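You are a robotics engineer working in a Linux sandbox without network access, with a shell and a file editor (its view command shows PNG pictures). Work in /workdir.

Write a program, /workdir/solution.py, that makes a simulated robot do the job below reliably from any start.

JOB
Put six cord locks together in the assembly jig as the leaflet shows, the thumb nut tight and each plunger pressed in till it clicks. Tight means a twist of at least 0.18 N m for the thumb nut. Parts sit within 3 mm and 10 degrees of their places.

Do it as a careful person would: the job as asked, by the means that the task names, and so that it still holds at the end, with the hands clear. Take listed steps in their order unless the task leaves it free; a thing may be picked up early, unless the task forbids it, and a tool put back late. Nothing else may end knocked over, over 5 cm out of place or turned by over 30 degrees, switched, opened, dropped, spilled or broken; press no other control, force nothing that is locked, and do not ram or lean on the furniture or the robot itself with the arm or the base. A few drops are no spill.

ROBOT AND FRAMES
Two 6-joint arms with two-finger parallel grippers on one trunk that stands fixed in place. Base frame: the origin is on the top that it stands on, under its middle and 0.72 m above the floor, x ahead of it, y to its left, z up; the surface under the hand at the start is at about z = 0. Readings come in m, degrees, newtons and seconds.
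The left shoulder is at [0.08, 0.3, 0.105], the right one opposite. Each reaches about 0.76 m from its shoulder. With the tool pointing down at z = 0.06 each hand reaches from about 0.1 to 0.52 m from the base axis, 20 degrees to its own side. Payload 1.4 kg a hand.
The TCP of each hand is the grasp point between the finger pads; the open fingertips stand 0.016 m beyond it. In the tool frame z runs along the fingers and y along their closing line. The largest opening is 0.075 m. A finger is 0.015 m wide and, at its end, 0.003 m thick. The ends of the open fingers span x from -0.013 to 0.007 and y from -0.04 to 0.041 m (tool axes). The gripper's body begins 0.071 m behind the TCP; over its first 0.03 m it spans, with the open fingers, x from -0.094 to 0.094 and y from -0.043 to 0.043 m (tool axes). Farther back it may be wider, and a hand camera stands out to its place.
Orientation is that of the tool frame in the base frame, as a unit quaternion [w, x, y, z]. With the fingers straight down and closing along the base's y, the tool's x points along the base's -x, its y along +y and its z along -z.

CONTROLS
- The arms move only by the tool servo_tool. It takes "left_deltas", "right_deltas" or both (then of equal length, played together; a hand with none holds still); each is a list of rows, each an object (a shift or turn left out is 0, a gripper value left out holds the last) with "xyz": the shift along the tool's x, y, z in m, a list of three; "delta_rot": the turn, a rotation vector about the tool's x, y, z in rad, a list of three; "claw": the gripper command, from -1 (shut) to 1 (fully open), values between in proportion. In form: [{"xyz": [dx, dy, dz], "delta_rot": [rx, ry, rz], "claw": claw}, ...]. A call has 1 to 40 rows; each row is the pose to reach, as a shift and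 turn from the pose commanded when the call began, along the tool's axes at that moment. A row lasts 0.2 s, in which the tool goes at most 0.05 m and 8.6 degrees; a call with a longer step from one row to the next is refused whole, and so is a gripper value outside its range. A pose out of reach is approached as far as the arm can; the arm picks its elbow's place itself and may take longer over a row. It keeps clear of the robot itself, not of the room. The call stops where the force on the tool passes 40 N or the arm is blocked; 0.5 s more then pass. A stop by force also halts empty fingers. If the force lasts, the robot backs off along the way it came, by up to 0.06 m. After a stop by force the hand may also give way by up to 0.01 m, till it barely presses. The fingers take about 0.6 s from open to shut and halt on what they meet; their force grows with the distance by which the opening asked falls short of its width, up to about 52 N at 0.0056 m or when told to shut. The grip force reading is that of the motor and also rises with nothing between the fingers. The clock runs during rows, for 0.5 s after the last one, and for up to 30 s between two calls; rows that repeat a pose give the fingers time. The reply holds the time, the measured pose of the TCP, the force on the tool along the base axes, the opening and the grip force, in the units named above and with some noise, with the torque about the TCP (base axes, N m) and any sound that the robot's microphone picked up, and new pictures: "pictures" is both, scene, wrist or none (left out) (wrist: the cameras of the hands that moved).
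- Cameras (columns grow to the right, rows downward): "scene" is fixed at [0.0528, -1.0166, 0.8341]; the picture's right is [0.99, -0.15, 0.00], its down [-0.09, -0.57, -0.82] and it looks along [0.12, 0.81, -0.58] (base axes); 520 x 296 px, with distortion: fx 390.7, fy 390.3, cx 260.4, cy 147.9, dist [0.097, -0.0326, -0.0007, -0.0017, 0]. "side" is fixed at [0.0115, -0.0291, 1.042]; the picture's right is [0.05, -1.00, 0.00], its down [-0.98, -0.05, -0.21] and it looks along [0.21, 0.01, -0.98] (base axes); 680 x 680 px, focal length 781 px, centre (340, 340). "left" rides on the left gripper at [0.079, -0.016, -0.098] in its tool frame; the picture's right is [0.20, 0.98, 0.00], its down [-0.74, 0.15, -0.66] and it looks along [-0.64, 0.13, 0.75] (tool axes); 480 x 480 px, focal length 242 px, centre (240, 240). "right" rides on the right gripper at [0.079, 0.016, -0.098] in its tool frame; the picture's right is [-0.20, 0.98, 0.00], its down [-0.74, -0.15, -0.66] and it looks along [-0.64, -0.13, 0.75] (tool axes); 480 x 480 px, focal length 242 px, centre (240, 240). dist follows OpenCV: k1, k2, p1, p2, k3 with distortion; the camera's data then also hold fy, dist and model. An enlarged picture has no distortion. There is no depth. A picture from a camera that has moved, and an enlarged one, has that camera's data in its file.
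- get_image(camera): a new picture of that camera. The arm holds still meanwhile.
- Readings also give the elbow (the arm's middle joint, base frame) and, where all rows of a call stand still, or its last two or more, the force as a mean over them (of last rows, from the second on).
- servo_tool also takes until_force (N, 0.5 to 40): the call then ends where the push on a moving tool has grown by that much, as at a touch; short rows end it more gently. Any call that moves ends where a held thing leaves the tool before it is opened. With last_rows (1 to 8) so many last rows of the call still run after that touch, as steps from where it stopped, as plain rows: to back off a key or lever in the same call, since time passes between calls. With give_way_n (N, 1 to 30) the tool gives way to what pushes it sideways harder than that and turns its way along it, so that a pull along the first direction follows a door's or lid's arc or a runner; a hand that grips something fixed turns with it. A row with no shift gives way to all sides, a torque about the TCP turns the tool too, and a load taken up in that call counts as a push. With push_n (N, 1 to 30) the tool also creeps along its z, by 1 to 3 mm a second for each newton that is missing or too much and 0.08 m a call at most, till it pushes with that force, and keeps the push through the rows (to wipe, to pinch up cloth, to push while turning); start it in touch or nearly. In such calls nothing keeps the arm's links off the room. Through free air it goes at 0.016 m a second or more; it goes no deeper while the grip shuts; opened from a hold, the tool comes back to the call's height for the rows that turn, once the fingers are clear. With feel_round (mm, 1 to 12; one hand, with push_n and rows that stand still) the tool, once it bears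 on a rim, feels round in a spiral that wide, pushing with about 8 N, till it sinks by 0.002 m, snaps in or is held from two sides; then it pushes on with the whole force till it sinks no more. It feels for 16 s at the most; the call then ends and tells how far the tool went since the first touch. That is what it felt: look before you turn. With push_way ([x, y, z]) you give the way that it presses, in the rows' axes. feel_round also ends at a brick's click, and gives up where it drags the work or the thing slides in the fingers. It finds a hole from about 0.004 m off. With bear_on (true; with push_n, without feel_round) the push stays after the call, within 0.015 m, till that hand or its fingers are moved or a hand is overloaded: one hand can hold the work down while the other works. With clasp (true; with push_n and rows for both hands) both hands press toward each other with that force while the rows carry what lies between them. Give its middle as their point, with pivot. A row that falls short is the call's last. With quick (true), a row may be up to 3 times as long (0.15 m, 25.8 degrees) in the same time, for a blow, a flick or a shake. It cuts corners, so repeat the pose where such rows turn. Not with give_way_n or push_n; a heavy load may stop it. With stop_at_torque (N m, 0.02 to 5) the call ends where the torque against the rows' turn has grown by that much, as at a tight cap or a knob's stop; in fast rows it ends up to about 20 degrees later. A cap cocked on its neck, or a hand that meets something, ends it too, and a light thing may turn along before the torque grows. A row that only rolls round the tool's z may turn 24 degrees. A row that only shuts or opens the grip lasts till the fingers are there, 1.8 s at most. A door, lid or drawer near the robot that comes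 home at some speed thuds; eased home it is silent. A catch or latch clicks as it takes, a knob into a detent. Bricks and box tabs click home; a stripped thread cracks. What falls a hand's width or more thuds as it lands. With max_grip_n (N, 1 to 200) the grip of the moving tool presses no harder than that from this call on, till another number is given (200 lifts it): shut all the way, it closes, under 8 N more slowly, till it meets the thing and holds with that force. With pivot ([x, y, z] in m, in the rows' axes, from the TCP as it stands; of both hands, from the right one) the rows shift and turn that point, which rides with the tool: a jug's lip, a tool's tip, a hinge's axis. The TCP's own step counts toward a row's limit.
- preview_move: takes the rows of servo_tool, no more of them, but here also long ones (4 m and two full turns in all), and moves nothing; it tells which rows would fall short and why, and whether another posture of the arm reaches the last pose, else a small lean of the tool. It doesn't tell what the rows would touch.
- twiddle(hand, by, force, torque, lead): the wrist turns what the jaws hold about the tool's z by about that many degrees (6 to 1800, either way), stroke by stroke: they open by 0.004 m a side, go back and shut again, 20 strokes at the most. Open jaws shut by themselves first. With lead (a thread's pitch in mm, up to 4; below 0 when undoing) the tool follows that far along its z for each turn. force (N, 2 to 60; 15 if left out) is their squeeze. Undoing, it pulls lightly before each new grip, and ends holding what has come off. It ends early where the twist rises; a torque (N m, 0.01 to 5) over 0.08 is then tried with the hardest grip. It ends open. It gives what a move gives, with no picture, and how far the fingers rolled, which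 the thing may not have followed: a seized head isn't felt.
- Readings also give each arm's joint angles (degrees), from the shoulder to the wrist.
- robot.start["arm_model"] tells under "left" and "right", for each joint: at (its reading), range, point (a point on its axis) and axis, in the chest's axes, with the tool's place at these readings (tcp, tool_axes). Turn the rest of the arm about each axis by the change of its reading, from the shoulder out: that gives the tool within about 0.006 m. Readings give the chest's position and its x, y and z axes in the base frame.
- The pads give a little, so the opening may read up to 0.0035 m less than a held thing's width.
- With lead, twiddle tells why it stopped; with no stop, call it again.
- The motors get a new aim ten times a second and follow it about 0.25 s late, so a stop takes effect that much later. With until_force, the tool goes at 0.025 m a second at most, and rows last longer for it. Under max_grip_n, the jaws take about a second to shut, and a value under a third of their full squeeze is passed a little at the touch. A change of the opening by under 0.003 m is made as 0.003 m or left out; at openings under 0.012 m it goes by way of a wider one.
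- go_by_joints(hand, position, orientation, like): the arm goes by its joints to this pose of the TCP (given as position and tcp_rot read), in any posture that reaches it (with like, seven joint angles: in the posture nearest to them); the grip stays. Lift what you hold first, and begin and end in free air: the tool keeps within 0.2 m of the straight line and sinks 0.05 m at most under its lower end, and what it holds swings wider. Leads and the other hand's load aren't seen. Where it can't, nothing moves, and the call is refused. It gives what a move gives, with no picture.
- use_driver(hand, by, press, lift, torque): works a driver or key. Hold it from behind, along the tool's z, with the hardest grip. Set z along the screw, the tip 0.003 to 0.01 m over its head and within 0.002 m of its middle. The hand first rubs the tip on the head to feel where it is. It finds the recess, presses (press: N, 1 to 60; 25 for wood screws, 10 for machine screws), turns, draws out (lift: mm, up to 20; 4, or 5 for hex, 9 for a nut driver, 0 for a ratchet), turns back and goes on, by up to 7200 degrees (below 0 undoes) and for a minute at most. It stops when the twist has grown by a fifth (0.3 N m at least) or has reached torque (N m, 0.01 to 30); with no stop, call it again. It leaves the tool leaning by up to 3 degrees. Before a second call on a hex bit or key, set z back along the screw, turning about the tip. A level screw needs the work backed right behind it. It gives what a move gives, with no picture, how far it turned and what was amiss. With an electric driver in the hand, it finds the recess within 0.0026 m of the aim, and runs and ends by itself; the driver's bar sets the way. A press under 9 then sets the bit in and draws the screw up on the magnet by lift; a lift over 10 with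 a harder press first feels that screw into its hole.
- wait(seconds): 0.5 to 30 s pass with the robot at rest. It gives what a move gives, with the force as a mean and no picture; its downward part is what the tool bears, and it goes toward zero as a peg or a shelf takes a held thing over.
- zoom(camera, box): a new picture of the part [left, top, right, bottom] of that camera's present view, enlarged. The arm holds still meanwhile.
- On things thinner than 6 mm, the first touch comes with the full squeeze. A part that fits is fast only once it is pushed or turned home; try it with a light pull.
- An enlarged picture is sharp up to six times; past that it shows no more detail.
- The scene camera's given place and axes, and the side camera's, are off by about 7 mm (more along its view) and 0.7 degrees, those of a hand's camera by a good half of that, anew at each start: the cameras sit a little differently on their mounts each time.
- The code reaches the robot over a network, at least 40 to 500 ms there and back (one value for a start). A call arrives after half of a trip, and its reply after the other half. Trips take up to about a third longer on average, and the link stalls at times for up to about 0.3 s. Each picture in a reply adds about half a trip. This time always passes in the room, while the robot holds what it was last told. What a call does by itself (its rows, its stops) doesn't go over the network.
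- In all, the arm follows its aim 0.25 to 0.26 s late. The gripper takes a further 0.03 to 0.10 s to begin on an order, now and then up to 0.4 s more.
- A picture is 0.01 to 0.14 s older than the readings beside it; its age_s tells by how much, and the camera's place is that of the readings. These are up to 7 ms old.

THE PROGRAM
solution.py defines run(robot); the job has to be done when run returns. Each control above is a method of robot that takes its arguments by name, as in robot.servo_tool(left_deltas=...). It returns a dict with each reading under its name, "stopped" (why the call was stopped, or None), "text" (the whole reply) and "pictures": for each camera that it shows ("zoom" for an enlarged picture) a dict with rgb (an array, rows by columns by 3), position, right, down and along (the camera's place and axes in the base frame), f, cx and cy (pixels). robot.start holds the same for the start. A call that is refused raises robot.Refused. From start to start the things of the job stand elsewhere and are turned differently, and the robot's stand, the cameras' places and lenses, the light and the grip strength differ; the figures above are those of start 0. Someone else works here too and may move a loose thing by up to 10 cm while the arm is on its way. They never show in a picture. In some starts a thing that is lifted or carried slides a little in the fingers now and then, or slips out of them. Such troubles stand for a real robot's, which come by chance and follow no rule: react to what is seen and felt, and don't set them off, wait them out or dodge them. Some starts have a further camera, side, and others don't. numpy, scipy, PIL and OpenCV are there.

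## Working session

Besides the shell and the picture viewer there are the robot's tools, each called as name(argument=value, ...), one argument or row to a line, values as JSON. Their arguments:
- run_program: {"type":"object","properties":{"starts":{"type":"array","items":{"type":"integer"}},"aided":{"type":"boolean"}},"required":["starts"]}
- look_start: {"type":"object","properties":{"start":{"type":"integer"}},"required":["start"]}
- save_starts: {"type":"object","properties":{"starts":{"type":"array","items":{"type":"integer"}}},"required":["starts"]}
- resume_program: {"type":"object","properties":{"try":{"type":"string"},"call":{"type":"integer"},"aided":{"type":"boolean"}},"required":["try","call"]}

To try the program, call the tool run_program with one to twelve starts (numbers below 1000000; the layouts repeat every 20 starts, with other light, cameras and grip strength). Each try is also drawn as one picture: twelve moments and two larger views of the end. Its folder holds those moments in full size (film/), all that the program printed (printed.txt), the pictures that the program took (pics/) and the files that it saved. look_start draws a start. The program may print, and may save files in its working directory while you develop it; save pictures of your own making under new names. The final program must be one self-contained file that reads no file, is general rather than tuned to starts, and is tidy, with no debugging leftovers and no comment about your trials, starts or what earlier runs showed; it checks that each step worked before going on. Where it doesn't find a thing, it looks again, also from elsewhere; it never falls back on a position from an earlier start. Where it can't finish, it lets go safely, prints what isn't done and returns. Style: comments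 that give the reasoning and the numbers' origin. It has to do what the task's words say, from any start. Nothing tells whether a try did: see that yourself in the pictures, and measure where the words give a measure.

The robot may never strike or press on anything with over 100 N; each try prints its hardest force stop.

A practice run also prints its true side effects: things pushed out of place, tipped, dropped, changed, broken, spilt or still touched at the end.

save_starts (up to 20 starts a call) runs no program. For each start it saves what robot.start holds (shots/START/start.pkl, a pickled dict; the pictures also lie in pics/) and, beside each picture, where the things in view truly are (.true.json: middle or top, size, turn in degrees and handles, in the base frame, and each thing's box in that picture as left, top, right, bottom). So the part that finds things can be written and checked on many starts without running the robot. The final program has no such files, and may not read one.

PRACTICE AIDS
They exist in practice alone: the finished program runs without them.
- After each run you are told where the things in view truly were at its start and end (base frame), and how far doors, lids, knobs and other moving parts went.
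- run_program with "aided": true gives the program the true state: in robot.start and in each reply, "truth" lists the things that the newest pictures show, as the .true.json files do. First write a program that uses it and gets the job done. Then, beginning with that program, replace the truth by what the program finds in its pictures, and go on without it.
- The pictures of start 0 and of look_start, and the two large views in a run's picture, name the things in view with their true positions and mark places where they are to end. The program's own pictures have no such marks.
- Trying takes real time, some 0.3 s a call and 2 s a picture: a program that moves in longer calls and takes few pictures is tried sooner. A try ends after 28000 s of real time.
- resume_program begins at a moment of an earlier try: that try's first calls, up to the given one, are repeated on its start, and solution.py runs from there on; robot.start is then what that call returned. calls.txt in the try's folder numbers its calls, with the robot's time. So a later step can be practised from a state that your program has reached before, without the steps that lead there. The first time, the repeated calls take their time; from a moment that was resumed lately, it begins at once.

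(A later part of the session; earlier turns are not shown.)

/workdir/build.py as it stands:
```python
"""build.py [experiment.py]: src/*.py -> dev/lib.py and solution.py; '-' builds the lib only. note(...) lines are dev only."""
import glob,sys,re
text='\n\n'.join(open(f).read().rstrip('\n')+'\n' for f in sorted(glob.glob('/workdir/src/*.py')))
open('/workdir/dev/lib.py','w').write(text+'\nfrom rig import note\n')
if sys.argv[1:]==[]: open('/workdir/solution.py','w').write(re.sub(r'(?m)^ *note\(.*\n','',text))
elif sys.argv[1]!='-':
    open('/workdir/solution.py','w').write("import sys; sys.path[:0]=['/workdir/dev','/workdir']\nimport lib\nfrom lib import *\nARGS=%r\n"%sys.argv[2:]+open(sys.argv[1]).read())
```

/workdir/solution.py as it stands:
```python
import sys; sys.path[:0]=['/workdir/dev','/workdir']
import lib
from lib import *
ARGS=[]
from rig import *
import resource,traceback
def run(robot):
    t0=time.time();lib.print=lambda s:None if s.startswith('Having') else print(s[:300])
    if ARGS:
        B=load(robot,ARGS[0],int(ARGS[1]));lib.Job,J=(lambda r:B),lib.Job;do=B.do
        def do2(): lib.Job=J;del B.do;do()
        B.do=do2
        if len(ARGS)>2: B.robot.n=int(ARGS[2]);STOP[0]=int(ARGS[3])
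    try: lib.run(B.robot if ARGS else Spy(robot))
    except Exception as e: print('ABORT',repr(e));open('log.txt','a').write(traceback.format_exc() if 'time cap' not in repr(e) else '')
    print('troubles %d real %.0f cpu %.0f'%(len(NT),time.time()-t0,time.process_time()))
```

run_program(
  starts=[610100,622201,633302,644403,655504,666605,677706,688807,699908,711009,722110,733211],
)

```text
start 610100: the program ran to its end; ended at 1724 s after 1400 calls; force stops 0; side effects: none; picture: runs/058_start610100/film.png
truly, at the start (base frame, m): keeper bar middle [0.39, 0.098, 0.006], turned -90.0 degrees; cord lock ball middle [0.442, 0.092, 0.01], turned -42.0 degrees; cord lock ball middle [0.205, 0.182, 0.01], turned 73.0 degrees; cord lock ball middle [0.233, 0.309, 0.01], turned 35.0 degrees; small spring middle [0.467, -0.262, 0.005], turned -94.0 degrees; cord lock ball middle [0.191, 0.134, 0.009], turned 77.0 degrees; cord lock ball middle [0.337, -0.031, 0.01], turned -153.0 degrees; cord lock ball middle [0.394, -0.177, 0.01], turned -115.0 degrees; thumb nut middle [0.242, -0.21, 0.008], turned 103.0 degrees; loose plunger middle [0.148, 0.219, 0.006], turned -16.0 degrees; loose plunger middle [0.264, -0.024, 0.006], turned 167.0 degrees; loose plunger middle [0.419, -0.069, 0.006], turned 51.0 degrees; loose plunger middle [0.164, -0.045, 0.006], turned 70.0 degrees; loose plunger middle [0.42, -0.233, 0.006], turned 146.0 degrees; loose plunger middle [0.075, -0.09, 0.006], turned -165.0 degrees; sample tube middle [0.393, -0.332, 0.033], turned -172.0 degrees
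truly, at the end (base frame, m): keeper bar middle [0.22, -0.028, 0.024], turned -90.0 degrees; cord lock ball middle [0.22, -0.101, 0.019], turned -91.0 degrees; cord lock ball middle [0.22, 0.013, 0.019], turned 90.0 degrees; cord lock ball middle [0.22, 0.077, 0.019], turned -89.0 degrees; cord lock ball middle [0.22, 0.045, 0.019], turned 91.0 degrees; cord lock ball middle [0.22, -0.069, 0.019], turned -90.0 degrees; cord lock ball middle [0.22, -0.133, 0.019], turned -90.0 degrees; thumb nut middle [0.22, -0.028, 0.038], turned 71.0 degrees; loose plunger middle [0.22, 0.045, 0.032], turned 91.0 degrees; loose plunger middle [0.22, 0.077, 0.032], turned -89.0 degrees; loose plunger middle [0.22, -0.069, 0.032], turned -90.0 degrees; loose plunger middle [0.22, -0.133, 0.032], turned -90.0 degrees; loose plunger middle [0.22, 0.013, 0.032], turned -89.0 degrees; loose plunger middle [0.22, -0.101, 0.032], turned 89.0 degrees; sample tube middle [0.261, -0.333, 0.033], turned -78.0 degrees; sample tube middle [0.327, -0.332, 0.033], turned 47.0 degrees
All six cord locks are put together.
troubles 1 real 2292 cpu 122

start 622201: the program ran to its end; ended at 1810 s after 1326 calls; force stops 0; side effects: none; picture: runs/058_start622201/film.png
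truly, at the start (base frame, m): keeper bar middle [0.389, 0.211, 0.006], turned -93.0 degrees; cord lock ball middle [0.259, 0.164, 0.01], turned 113.0 degrees; small spring middle [0.34, 0.144, 0.005], turned 58.0 degrees; cord lock ball middle [0.229, 0.436, 0.01], turned -37.0 degrees; cord lock ball middle [0.419, -0.084, 0.01], turned 97.0 degrees; cord lock ball middle [0.201, 0.306, 0.01], turned -63.0 degrees; cord lock ball middle [0.414, 0.012, 0.01], turned -132.0 degrees; small spring middle [0.447, 0.176, 0.005], turned 165.0 degrees; cord lock ball middle [0.409, -0.031, 0.01], turned -67.0 degrees; small spring middle [0.445, -0.051, 0.005], turned 141.0 degrees; thumb nut middle [0.232, -0.116, 0.008], turned -80.0 degrees; loose plunger middle [0.317, -0.202, 0.006], turned 110.0 degrees; loose plunger middle [0.44, -0.144, 0.006], turned 19.0 degrees; loose plunger middle [0.129, 0.041, 0.006], turned -63.0 degrees; loose plunger middle [0.306, 0.084, 0.006], turned -178.0 degrees; loose plunger middle [0.449, -0.211, 0.006], turned -87.0 degrees
truly, at the end (base frame, m): keeper bar middle [0.22, 0.073, 0.024], turned 90.0 degrees; cord lock ball middle [0.22, 0.146, 0.019], turned -90.0 degrees; cord lock ball middle [0.22, 0.114, 0.019], turned -90.0 degrees; cord lock ball middle [0.22, -0.032, 0.019], turned 90.0 degrees; cord lock ball middle [0.22, 0.178, 0.019], turned -90.0 degrees; cord lock ball middle [0.22, 0.0, 0.019], turned -90.0 degrees; cord lock ball middle [0.22, 0.032, 0.019], turned 90.0 degrees; small spring middle [0.22, -0.001, 0.016], turned 107.0 degrees; thumb nut middle [0.22, 0.073, 0.038], turned -81.0 degrees; loose plunger middle [0.22, -0.032, 0.032], turned 90.0 degrees; loose plunger middle [0.22, 0.0, 0.032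], turned 91.0 degrees; loose plunger middle [0.22, 0.114, 0.032], turned -89.0 degrees; loose plunger middle [0.22, 0.178, 0.032], turned -90.0 degrees; loose plunger middle [0.22, 0.032, 0.032], turned -90.0 degrees; loose plunger middle [0.22, 0.146, 0.032], turned -90.0 degrees; sample tube middle [0.261, -0.301, 0.033], turned 0.0 degrees
All six cord locks are put together.
troubles 1 real 2291 cpu 123

start 633302: the program ran to its end; ended at 2621 s after 1524 calls; force stops 0; side effects: none; picture: runs/058_start633302/film.png
truly, at the start (base frame, m): keeper bar middle [0.462, 0.114, 0.006], turned -96.0 degrees; cord lock ball middle [0.331, 0.308, 0.01], turned -6.0 degrees; small spring middle [0.499, -0.184, 0.005], turned 24.0 degrees; cord lock ball middle [0.419, 0.317, 0.01], turned -26.0 degrees; cord lock ball middle [0.225, 0.009, 0.01], turned -60.0 degrees; cord lock ball middle [0.312, -0.071, 0.01], turned -101.0 degrees; cord lock ball middle [0.177, 0.234, 0.01], turned -104.0 degrees; small spring middle [0.479, -0.088, 0.005], turned 140.0 degrees; cord lock ball middle [0.22, 0.128, 0.01], turned -86.0 degrees; thumb nut middle [0.129, -0.107, 0.008], turned 111.0 degrees; loose plunger middle [0.335, 0.027, 0.006], turned 1.0 degrees; loose plunger middle [0.259, -0.225, 0.006], turned 145.0 degrees; loose plunger middle [0.127, -0.168, 0.006], turned -128.0 degrees; loose plunger middle [0.212, -0.032, 0.006], turned -7.0 degrees; loose plunger middle [0.459, -0.131, 0.006], turned 45.0 degrees; loose plunger middle [0.162, -0.24, 0.006], turned 1.0 degrees
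truly, at the end (base frame, m): keeper bar middle [0.269, 0.023, 0.024], turned 90.0 degrees; cord lock ball middle [0.27, 0.096, 0.019], turned -89.0 degrees; cord lock ball middle [0.27, -0.051, 0.019], turned -88.0 degrees; cord lock ball middle [0.27, -0.018, 0.019], turned -90.0 degrees; cord lock ball middle [0.27, -0.083, 0.019], turned 90.0 degrees; cord lock ball middle [0.27, 0.063, 0.019], turned -88.0 degrees; cord lock ball middle [0.27, 0.127, 0.019], turned -90.0 degrees; thumb nut middle [0.27, 0.023, 0.038], turned 72.0 degrees; loose plunger middle [0.27, 0.127, 0.032], turned 90.0 degrees; loose plunger middle [0.27, 0.063, 0.032], turned -88.0 degrees; loose plunger middle [0.27, -0.051, 0.032], turned -89.0 degrees; loose plunger middle [0.27, -0.018, 0.032], turned -90.0 degrees; loose plunger middle [0.27, -0.083, 0.032], turned -89.0 degrees; loose plunger middle [0.27, 0.096, 0.032], turned 91.0 degrees; sample tube middle [0.245, -0.351, 0.033], turned -31.0 degrees; sample tube middle [0.245, -0.282, 0.033], turned 141.0 degrees
All six cord locks are put together.
troubles 3 real 2917 cpu 126

start 644403: the program ran to its end; ended at 1731 s after 1238 calls; force stops 0; side effects: none; picture: runs/058_start644403/film.png
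truly, at the start (base frame, m): keeper bar middle [0.44, 0.148, 0.006], turned -90.0 degrees; cord lock ball middle [0.373, 0.017, 0.01], turned -128.0 degrees; small spring middle [0.193, 0.127, 0.005], turned 90.0 degrees; cord lock ball middle [0.499, 0.163, 0.01], turned 68.0 degrees; small spring middle [0.499, -0.029, 0.005], turned -162.0 degrees; cord lock ball middle [0.324, -0.055, 0.01], turned -90.0 degrees; small spring middle [0.185, 0.176, 0.005], turned 45.0 degrees; cord lock ball middle [0.384, 0.343, 0.01], turned -12.0 degrees; small spring middle [0.316, 0.039, 0.005], turned 45.0 degrees; cord lock ball middle [0.312, 0.079, 0.01], turned -140.0 degrees; small spring middle [0.187, -0.039, 0.005], turned -83.0 degrees; cord lock ball middle [0.231, 0.099, 0.01], turned 46.0 degrees; small spring middle [0.466, -0.178, 0.005], turned -130.0 degrees; thumb nut middle [0.134, -0.199, 0.008], turned 28.0 degrees; loose plunger middle [0.173, 0.027, 0.006], turned -79.0 degrees; loose plunger middle [0.49, -0.096, 0.006], turned 90.0 degrees
truly, at the end (base frame, m): keeper bar middle [0.27, 0.023, 0.024], turned 90.0 degrees; cord lock ball middle [0.27, -0.082, 0.019], turned 90.0 degrees; small spring middle [0.27, 0.126, 0.016], turned -8.0 degrees; cord lock ball middle [0.27, -0.018, 0.019], turned 91.0 degrees; small spring middle [0.27, -0.019, 0.016], turned -149.0 degrees; cord lock ball middle [0.27, -0.05, 0.019], turned -91.0 degrees; small spring middle [0.271, 0.096, 0.016], turned -13.0 degrees; cord lock ball middle [0.27, 0.127, 0.019], turned -90.0 degrees; small spring middle [0.271, 0.065, 0.016], turned -29.0 degrees; cord lock ball middle [0.27, 0.064, 0.019], turned 90.0 degrees; small spring middle [0.271, -0.052, 0.016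], turned -174.0 degrees; cord lock ball middle [0.27, 0.096, 0.019], turned 91.0 degrees; thumb nut middle [0.27, 0.023, 0.038], turned -25.0 degrees; loose plunger middle [0.27, 0.096, 0.032], turned 91.0 degrees; loose plunger middle [0.27, -0.018, 0.032], turned -88.0 degrees; loose plunger middle [0.27, -0.082, 0.032], turned 91.0 degrees
All six cord locks are put together.
troubles 0 real 2164 cpu 114

start 655504: the program ran to its end; ended at 1922 s after 1351 calls; force stops 0; side effects: none; picture: runs/058_start655504/film.png
truly, at the start (base frame, m): keeper bar middle [0.44, 0.248, 0.006], turned -90.0 degrees; cord lock ball middle [0.393, 0.165, 0.01], turned 54.0 degrees; cord lock ball middle [0.334, 0.474, 0.01], turned -109.0 degrees; cord lock ball middle [0.307, 0.106, 0.01], turned 22.0 degrees; small spring middle [0.488, 0.085, 0.005], turned -123.0 degrees; cord lock ball middle [0.139, 0.371, 0.01], turned 141.0 degrees; cord lock ball middle [0.436, 0.009, 0.009], turned 88.0 degrees; small spring middle [0.499, 0.128, 0.005], turned 173.0 degrees; cord lock ball middle [0.229, 0.051, 0.01], turned -14.0 degrees; small spring middle [0.485, -0.048, 0.005], turned -88.0 degrees; thumb nut middle [0.465, -0.097, 0.008], turned 13.0 degrees; loose plunger middle [0.219, -0.059, 0.006], turned -73.0 degrees; loose plunger middle [0.165, -0.015, 0.006], turned 38.0 degrees; loose plunger middle [0.1, 0.147, 0.006], turned 109.0 degrees; loose plunger middle [0.492, 0.293, 0.006], turned -68.0 degrees; loose plunger middle [0.458, 0.072, 0.006], turned 44.0 degrees
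truly, at the end (base frame, m): keeper bar middle [0.27, 0.122, 0.024], turned 90.0 degrees; cord lock ball middle [0.27, 0.163, 0.019], turned 90.0 degrees; cord lock ball middle [0.27, 0.195, 0.019], turned 89.0 degrees; cord lock ball middle [0.27, 0.081, 0.019], turned -90.0 degrees; cord lock ball middle [0.27, 0.227, 0.019], turned -90.0 degrees; cord lock ball middle [0.27, 0.017, 0.019], turned 89.0 degrees; cord lock ball middle [0.27, 0.049, 0.019], turned -91.0 degrees; small spring middle [0.27, 0.193, 0.016], turned -136.0 degrees; thumb nut middle [0.27, 0.122, 0.038], turned 99.0 degrees; loose plunger middle [0.27, 0.049, 0.032], turned -91.0 degrees; loose plunger middle [0.27, 0.017, 0.032], turned -91.0 degrees; loose plunger middle [0.27, 0.227, 0.032], turned 90.0 degrees; loose plunger middle [0.27, 0.195, 0.032], turned 88.0 degrees; loose plunger middle [0.27, 0.163, 0.032], turned -90.0 degrees; loose plunger middle [0.27, 0.081, 0.032], turned -90.0 degrees; sample tube middle [0.245, -0.251, 0.033], turned -31.0 degrees
All six cord locks are put together.
troubles 1 real 2412 cpu 129

start 666605: the program ran to its end; ended at 2351 s after 1249 calls; force stops 0; side effects: none; picture: runs/058_start666605/film.png
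truly, at the start (base frame, m): keeper bar middle [0.431, 0.219, 0.006], turned -90.0 degrees; cord lock ball middle [0.199, 0.1, 0.01], turned 65.0 degrees; small spring middle [0.308, 0.186, 0.005], turned -15.0 degrees; cord lock ball middle [0.495, 0.066, 0.01], turned 85.0 degrees; small spring middle [0.193, -0.009, 0.005], turned 92.0 degrees; cord lock ball middle [0.197, 0.188, 0.01], turned -75.0 degrees; small spring middle [0.167, -0.125, 0.005], turned -74.0 degrees; cord lock ball middle [0.493, 0.161, 0.01], turned 41.0 degrees; small spring middle [0.121, 0.126, 0.005], turned 61.0 degrees; cord lock ball middle [0.2, 0.282, 0.01], turned 54.0 degrees; small spring middle [0.233, 0.049, 0.005], turned 177.0 degrees; cord lock ball middle [0.323, -0.029, 0.01], turned -115.0 degrees; small spring middle [0.493, -0.083, 0.005], turned 76.0 degrees; thumb nut middle [0.195, 0.047, 0.008], turned 79.0 degrees; loose plunger middle [0.284, 0.26, 0.006], turned -178.0 degrees; loose plunger middle [0.218, -0.22, 0.006], turned 140.0 degrees
truly, at the end (base frame, m): keeper bar middle [0.269, 0.022, 0.024], turned 90.0 degrees; cord lock ball middle [0.27, 0.095, 0.019], turned 88.0 degrees; small spring middle [0.27, 0.094, 0.016], turned 177.0 degrees; cord lock ball middle [0.27, -0.051, 0.019], turned -89.0 degrees; small spring middle [0.27, -0.019, 0.016], turned 151.0 degrees; cord lock ball middle [0.27, 0.127, 0.019], turned -91.0 degrees; small spring middle [0.269, -0.084, 0.016], turned 14.0 degrees; cord lock ball middle [0.27, -0.083, 0.019], turned -91.0 degrees; small spring middle [0.271, 0.127, 0.016], turned 45.0 degrees; cord lock ball middle [0.27, 0.063, 0.019], turned -93.0 degrees; small spring middle [0.27, 0.064, 0.016], turned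 -129.0 degrees; cord lock ball middle [0.27, -0.019, 0.019], turned -90.0 degrees; small spring middle [0.27, -0.051, 0.016], turned 32.0 degrees; thumb nut middle [0.27, 0.023, 0.038], turned 150.0 degrees; loose plunger middle [0.27, 0.127, 0.032], turned -91.0 degrees; loose plunger middle [0.27, -0.019, 0.032], turned -90.0 degrees
All six cord locks are put together.
troubles 2 real 2650 cpu 113

start 677706: the program ran to its end; ended at 1648 s after 1156 calls; force stops 0; side effects: none; picture: runs/058_start677706/film.png
truly, at the start (base frame, m): keeper bar middle [0.465, 0.068, 0.006], turned -87.0 degrees; cord lock ball middle [0.196, 0.295, 0.01], turned 89.0 degrees; small spring middle [0.518, -0.144, 0.005], turned -97.0 degrees; cord lock ball middle [0.355, 0.436, 0.01], turned 101.0 degrees; small spring middle [0.417, 0.196, 0.005], turned 83.0 degrees; cord lock ball middle [0.422, 0.369, 0.01], turned -98.0 degrees; small spring middle [0.348, 0.11, 0.005], turned 12.0 degrees; cord lock ball middle [0.457, 0.29, 0.01], turned 85.0 degrees; small spring middle [0.409, 0.138, 0.005], turned 174.0 degrees; cord lock ball middle [0.471, 0.247, 0.01], turned 130.0 degrees; cord lock ball middle [0.432, -0.129, 0.01], turned -89.0 degrees; thumb nut middle [0.154, -0.046, 0.008], turned -67.0 degrees; loose plunger middle [0.174, 0.156, 0.006], turned -90.0 degrees; loose plunger middle [0.168, -0.106, 0.006], turned 41.0 degrees; loose plunger middle [0.205, -0.115, 0.006], turned -80.0 degrees; loose plunger middle [0.234, 0.17, 0.006], turned 41.0 degrees
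truly, at the end (base frame, m): keeper bar middle [0.269, 0.122, 0.024], turned -90.0 degrees; cord lock ball middle [0.27, 0.227, 0.019], turned 90.0 degrees; small spring middle [0.269, 0.228, 0.016], turned -169.0 degrees; cord lock ball middle [0.27, 0.049, 0.019], turned 88.0 degrees; cord lock ball middle [0.27, 0.081, 0.019], turned 91.0 degrees; cord lock ball middle [0.27, 0.195, 0.019], turned -92.0 degrees; cord lock ball middle [0.27, 0.163, 0.019], turned 85.0 degrees; cord lock ball middle [0.27, 0.017, 0.019], turned -90.0 degrees; thumb nut middle [0.27, 0.122, 0.038], turned 156.0 degrees; loose plunger middle [0.27, 0.163, 0.032], turned 85.0 degrees; loose plunger middle [0.27, 0.017, 0.032], turned -90.0 degrees; loose plunger middle [0.27, 0.081, 0.032], turned 92.0 degrees; loose plunger middle [0.27, 0.227, 0.032], turned 90.0 degrees; loose plunger middle [0.27, 0.049, 0.032], turned -92.0 degrees; loose plunger middle [0.27, 0.195, 0.032], turned 88.0 degrees; sample tube middle [0.245, -0.251, 0.033], turned -31.0 degrees
All six cord locks are put together.
troubles 1 real 2159 cpu 110

start 688807: the program ran to its end; ended at 1604 s after 1239 calls; force stops 0; side effects: none; picture: runs/058_start688807/film.png
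truly, at the start (base frame, m): keeper bar middle [0.44, 0.148, 0.006], turned -90.0 degrees; cord lock ball middle [0.311, 0.053, 0.01], turned 68.0 degrees; cord lock ball middle [0.343, 0.38, 0.01], turned -151.0 degrees; cord lock ball middle [0.474, -0.021, 0.01], turned -96.0 degrees; small spring middle [0.443, -0.215, 0.005], turned 127.0 degrees; cord lock ball middle [0.225, 0.29, 0.01], turned -93.0 degrees; small spring middle [0.201, 0.101, 0.005], turned 33.0 degrees; cord lock ball middle [0.218, 0.03, 0.01], turned 176.0 degrees; cord lock ball middle [0.455, -0.113, 0.01], turned -152.0 degrees; small spring middle [0.503, -0.12, 0.005], turned 31.0 degrees; thumb nut middle [0.13, 0.049, 0.008], turned 103.0 degrees; loose plunger middle [0.195, -0.101, 0.006], turned -30.0 degrees; loose plunger middle [0.206, -0.026, 0.006], turned 119.0 degrees; loose plunger middle [0.498, 0.084, 0.006], turned 54.0 degrees; loose plunger middle [0.155, -0.214, 0.006], turned -148.0 degrees; loose plunger middle [0.289, -0.157, 0.006], turned -102.0 degrees
truly, at the end (base frame, m): keeper bar middle [0.27, 0.023, 0.024], turned -90.0 degrees; cord lock ball middle [0.27, 0.096, 0.019], turned 88.0 degrees; cord lock ball middle [0.27, 0.128, 0.019], turned 89.0 degrees; cord lock ball middle [0.27, -0.018, 0.019], turned -90.0 degrees; cord lock ball middle [0.27, -0.05, 0.019], turned -89.0 degrees; small spring middle [0.269, 0.127, 0.016], turned -105.0 degrees; cord lock ball middle [0.27, 0.064, 0.019], turned 91.0 degrees; cord lock ball middle [0.27, -0.082, 0.019], turned -90.0 degrees; small spring middle [0.27, -0.017, 0.016], turned 1.0 degrees; thumb nut middle [0.27, 0.022, 0.038], turned 26.0 degrees; loose plunger middle [0.27, -0.082,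 0.032], turned -90.0 degrees; loose plunger middle [0.27, -0.018, 0.032], turned 90.0 degrees; loose plunger middle [0.27, 0.064, 0.032], turned -89.0 degrees; loose plunger middle [0.27, -0.05, 0.032], turned -89.0 degrees; loose plunger middle [0.27, 0.096, 0.032], turned 88.0 degrees; loose plunger middle [0.27, 0.128, 0.032], turned 88.0 degrees
All six cord locks are put together.
troubles 1 real 2091 cpu 106

start 699908: the program ran to its end; ended at 1680 s after 1199 calls; force stops 0; side effects: none; picture: runs/058_start699908/film.png
truly, at the start (base frame, m): keeper bar middle [0.431, 0.173, 0.006], turned -94.0 degrees; cord lock ball middle [0.288, 0.272, 0.01], turned 92.0 degrees; cord lock ball middle [0.491, 0.153, 0.01], turned -6.0 degrees; cord lock ball middle [0.352, 0.294, 0.01], turned 133.0 degrees; cord lock ball middle [0.323, -0.101, 0.01], turned 74.0 degrees; small spring middle [0.497, -0.021, 0.005], turned 152.0 degrees; cord lock ball middle [0.186, -0.143, 0.01], turned 135.0 degrees; small spring middle [0.496, -0.174, 0.005], turned -9.0 degrees; cord lock ball middle [0.307, 0.09, 0.01], turned -131.0 degrees; thumb nut middle [0.109, -0.139, 0.008], turned 117.0 degrees; loose plunger middle [0.298, 0.202, 0.006], turned 172.0 degrees; loose plunger middle [0.453, 0.008, 0.006], turned -166.0 degrees; loose plunger middle [0.247, -0.168, 0.006], turned -1.0 degrees; loose plunger middle [0.187, 0.035, 0.006], turned -120.0 degrees; loose plunger middle [0.442, -0.054, 0.006], turned -118.0 degrees; loose plunger middle [0.199, -0.082, 0.006], turned -87.0 degrees
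truly, at the end (base frame, m): keeper bar middle [0.27, 0.023, 0.024], turned 90.0 degrees; cord lock ball middle [0.27, 0.128, 0.019], turned -91.0 degrees; cord lock ball middle [0.27, -0.019, 0.019], turned -89.0 degrees; cord lock ball middle [0.27, 0.096, 0.019], turned 89.0 degrees; cord lock ball middle [0.27, -0.083, 0.019], turned 92.0 degrees; small spring middle [0.27, -0.019, 0.016], turned -139.0 degrees; cord lock ball middle [0.27, -0.051, 0.019], turned -90.0 degrees; small spring middle [0.271, 0.128, 0.016], turned 16.0 degrees; cord lock ball middle [0.27, 0.064, 0.019], turned 90.0 degrees; thumb nut middle [0.27, 0.023, 0.038], turned 131.0 degrees; loose plunger middle [0.27, 0.128, 0.032], turned 89.0 degrees; loose plunger middle [0.27, 0.064, 0.032], turned -89.0 degrees; loose plunger middle [0.27, -0.083, 0.032], turned 92.0 degrees; loose plunger middle [0.27, 0.096, 0.032], turned 89.0 degrees; loose plunger middle [0.27, -0.019, 0.032], turned 92.0 degrees; loose plunger middle [0.27, -0.051, 0.032], turned -92.0 degrees
All six cord locks are put together.
troubles 1 real 2163 cpu 107

start 711009: the program ran to its end; ended at 1971 s after 1165 calls; force stops 0; side effects: none; picture: runs/058_start711009/film.png
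truly, at the start (base frame, m): keeper bar middle [0.44, 0.248, 0.006], turned -90.0 degrees; cord lock ball middle [0.196, 0.238, 0.01], turned -35.0 degrees; small spring middle [0.32, 0.239, 0.005], turned 78.0 degrees; cord lock ball middle [0.194, 0.315, 0.01], turned 47.0 degrees; cord lock ball middle [0.24, 0.382, 0.01], turned -103.0 degrees; small spring middle [0.439, -0.128, 0.005], turned 19.0 degrees; cord lock ball middle [0.398, 0.152, 0.01], turned 90.0 degrees; small spring middle [0.285, -0.08, 0.005], turned -38.0 degrees; cord lock ball middle [0.222, -0.119, 0.01], turned -174.0 degrees; cord lock ball middle [0.493, 0.204, 0.01], turned -42.0 degrees; thumb nut middle [0.456, 0.041, 0.008], turned 157.0 degrees; loose plunger middle [0.397, 0.241, 0.006], turned 51.0 degrees; loose plunger middle [0.329, 0.136, 0.006], turned 27.0 degrees; loose plunger middle [0.304, -0.001, 0.006], turned 82.0 degrees; loose plunger middle [0.22, -0.005, 0.006], turned -53.0 degrees; loose plunger middle [0.32, 0.175, 0.006], turned 117.0 degrees
truly, at the end (base frame, m): keeper bar middle [0.27, 0.122, 0.024], turned 90.0 degrees; cord lock ball middle [0.27, 0.227, 0.019], turned -90.0 degrees; cord lock ball middle [0.27, 0.195, 0.019], turned -91.0 degrees; cord lock ball middle [0.27, 0.081, 0.019], turned 91.0 degrees; small spring middle [0.27, 0.195, 0.016], turned 124.0 degrees; cord lock ball middle [0.27, 0.163, 0.019], turned 91.0 degrees; small spring middle [0.271, 0.017, 0.016], turned -98.0 degrees; cord lock ball middle [0.27, 0.017, 0.019], turned -91.0 degrees; cord lock ball middle [0.27, 0.049, 0.019], turned -90.0 degrees; thumb nut middle [0.27, 0.122, 0.038], turned -14.0 degrees; loose plunger middle [0.27, 0.163, 0.032], turned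 -89.0 degrees; loose plunger middle [0.27, 0.195, 0.032], turned -91.0 degrees; loose plunger middle [0.27, 0.081, 0.032], turned 93.0 degrees; loose plunger middle [0.27, 0.017, 0.032], turned -91.0 degrees; loose plunger middle [0.27, 0.227, 0.032], turned 90.0 degrees; loose plunger middle [0.27, 0.049, 0.032], turned -89.0 degrees
All six cord locks are put together.
troubles 1 real 2370 cpu 107

start 722110: the program ran to its end; ended at 3751 s after 2858 calls; force stops 0; side effects: none; picture: runs/058_start722110/film.png
truly, at the start (base frame, m): keeper bar middle [0.483, 0.28, 0.006], turned 90.0 degrees; cord lock ball middle [0.147, 0.147, 0.01], turned 175.0 degrees; cord lock ball middle [0.493, 0.095, 0.01], turned -173.0 degrees; cord lock ball middle [0.31, 0.187, 0.01], turned 127.0 degrees; cord lock ball middle [0.429, 0.181, 0.01], turned -73.0 degrees; small spring middle [0.503, -0.098, 0.005], turned 23.0 degrees; cord lock ball middle [0.291, 0.281, 0.01], turned 91.0 degrees; small spring middle [0.43, 0.112, 0.005], turned 134.0 degrees; cord lock ball middle [0.173, -0.064, 0.01], turned 175.0 degrees; thumb nut middle [0.196, 0.104, 0.008], turned -138.0 degrees; loose plunger middle [0.429, 0.277, 0.006], turned -114.0 degrees; loose plunger middle [0.49, -0.14, 0.006], turned -155.0 degrees; loose plunger middle [0.143, 0.033, 0.006], turned -133.0 degrees; loose plunger middle [0.256, -0.131, 0.006], turned -156.0 degrees; loose plunger middle [0.469, -0.051, 0.006], turned 72.0 degrees; loose plunger middle [0.488, -0.194, 0.006], turned 168.0 degrees
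truly, at the end (base frame, m): keeper bar middle [0.27, 0.072, 0.024], turned -90.0 degrees; cord lock ball middle [0.27, -0.033, 0.019], turned -90.0 degrees; cord lock ball middle [0.27, 0.031, 0.019], turned 90.0 degrees; cord lock ball middle [0.27, 0.177, 0.019], turned 90.0 degrees; cord lock ball middle [0.27, 0.113, 0.019], turned -91.0 degrees; cord lock ball middle [0.27, 0.145, 0.019], turned -90.0 degrees; cord lock ball middle [0.27, -0.001, 0.019], turned -90.0 degrees; thumb nut middle [0.27, 0.072, 0.038], turned 73.0 degrees; loose plunger middle [0.429, 0.277, 0.006], turned -114.0 degrees; loose plunger middle [0.49, -0.14, 0.006], turned -155.0 degrees; loose plunger middle [0.143, 0.033, 0.006], turned -133.0 degrees; loose plunger middle [0.256, -0.131, 0.006], turned -156.0 degrees; loose plunger middle [0.469, -0.051, 0.006], turned 72.0 degrees; loose plunger middle [0.488, -0.194, 0.006], turned 168.0 degrees; sample tube middle [0.245, -0.301, 0.033], turned -31.0 degrees; sample tube middle [0.311, -0.301, 0.033], turned 0.0 degrees
Stopped: no spring is to be found. Still to do: fit the spring -73 mm along the jig, fit the plunger -105 mm along the jig, fit the plunger -73 mm along the jig, fit the plunger -41 mm along the jig, fit the plunger 41 mm along the jig, fit the plunger 73 mm along the jig, fit the plunger 105 mm alo
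troubles 4 real 4195 cpu 540

start 733211: the program ran to its end; ended at 2371 s after 1368 calls; force stops 0; side effects: none; picture: runs/058_start733211/film.png
truly, at the start (base frame, m): keeper bar middle [0.44, 0.148, 0.006], turned -90.0 degrees; cord lock ball middle [0.307, 0.104, 0.01], turned 173.0 degrees; small spring middle [0.496, 0.088, 0.005], turned -96.0 degrees; cord lock ball middle [0.499, 0.267, 0.01], turned 146.0 degrees; small spring middle [0.37, 0.138, 0.01], turned -22.0 degrees; cord lock ball middle [0.328, 0.053, 0.01], turned -110.0 degrees; small spring middle [0.487, -0.171, 0.005], turned 123.0 degrees; cord lock ball middle [0.204, 0.002, 0.01], turned 157.0 degrees; small spring middle [0.498, 0.131, 0.005], turned -155.0 degrees; cord lock ball middle [0.218, 0.213, 0.01], turned 65.0 degrees; cord lock ball middle [0.259, 0.282, 0.01], turned 72.0 degrees; thumb nut middle [0.168, -0.086, 0.008], turned 40.0 degrees; loose plunger middle [0.09, 0.011, 0.006], turned 162.0 degrees; loose plunger middle [0.125, -0.092, 0.006], turned -95.0 degrees; loose plunger middle [0.17, -0.193, 0.006], turned -22.0 degrees; loose plunger middle [0.482, -0.094, 0.006], turned 140.0 degrees
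truly, at the end (base frame, m): keeper bar middle [0.27, 0.022, 0.024], turned -90.0 degrees; cord lock ball middle [0.27, 0.095, 0.019], turned 88.0 degrees; cord lock ball middle [0.27, -0.082, 0.019], turned 90.0 degrees; cord lock ball middle [0.27, -0.019, 0.019], turned -91.0 degrees; cord lock ball middle [0.27, -0.051, 0.019], turned 90.0 degrees; cord lock ball middle [0.27, 0.127, 0.019], turned -89.0 degrees; cord lock ball middle [0.27, 0.063, 0.019], turned -89.0 degrees; thumb nut middle [0.27, 0.022, 0.038], turned 81.0 degrees; loose plunger middle [0.27, 0.063, 0.032], turned -90.0 degrees; loose plunger middle [0.27, 0.127, 0.032], turned -88.0 degrees; loose plunger middle [0.27, -0.019, 0.032], turned -91.0 degrees; loose plunger middle [0.27, -0.051, 0.032], turned -90.0 degrees; loose plunger middle [0.27, -0.082, 0.032], turned -90.0 degrees; loose plunger middle [0.27, 0.095, 0.032], turned 88.0 degrees; sample tube middle [0.245, -0.351, 0.033], turned -31.0 degrees; sample tube middle [0.245, -0.282, 0.033], turned 141.0 degrees
All six cord locks are put together.
troubles 3 real 2709 cpu 123
```

```bash
cd /workdir && python3 build.py; ./tr 058; grep -n TROUBLE runs/058_start722110/log.txt
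```

```text
== 058_start610100: 909 right arm has no clear way;
== 058_start622201: 181 ball isn't where it was;
== 058_start633302: 565 a part has slipped out of left hand;619 thumb nut doesn't go in;1366 a part has slipped out of left hand;
== 058_start644403: 
== 058_start655504: 616 thumb nut doesn't go in;
== 058_start666605: 776 fingers don't have plunger;1046 right arm can't get there;
== 058_start677706: 970 fingers don't have plunger;
== 058_start688807: 279 ball isn't where it was;
== 058_start699908: 665 fingers don't have spring;
== 058_start711009: 938 a part has slipped out of right hand;
== 058_start722110: 568 a part has slipped out of left hand;1049 spring isn't where it was;1982 no spring is to be found;2856 no spring is to be found;
== 058_start733211: 490 thumb nut isn't where it was;532 thumb nut doesn't go in;934 blocked right hand;
248:568 TROUBLE a part has slipped out of the left hand
558:1049 TROUBLE the spring isn't where it was
1107:1982 TROUBLE no spring is to be found
1619:2856 TROUBLE no spring is to be found
```

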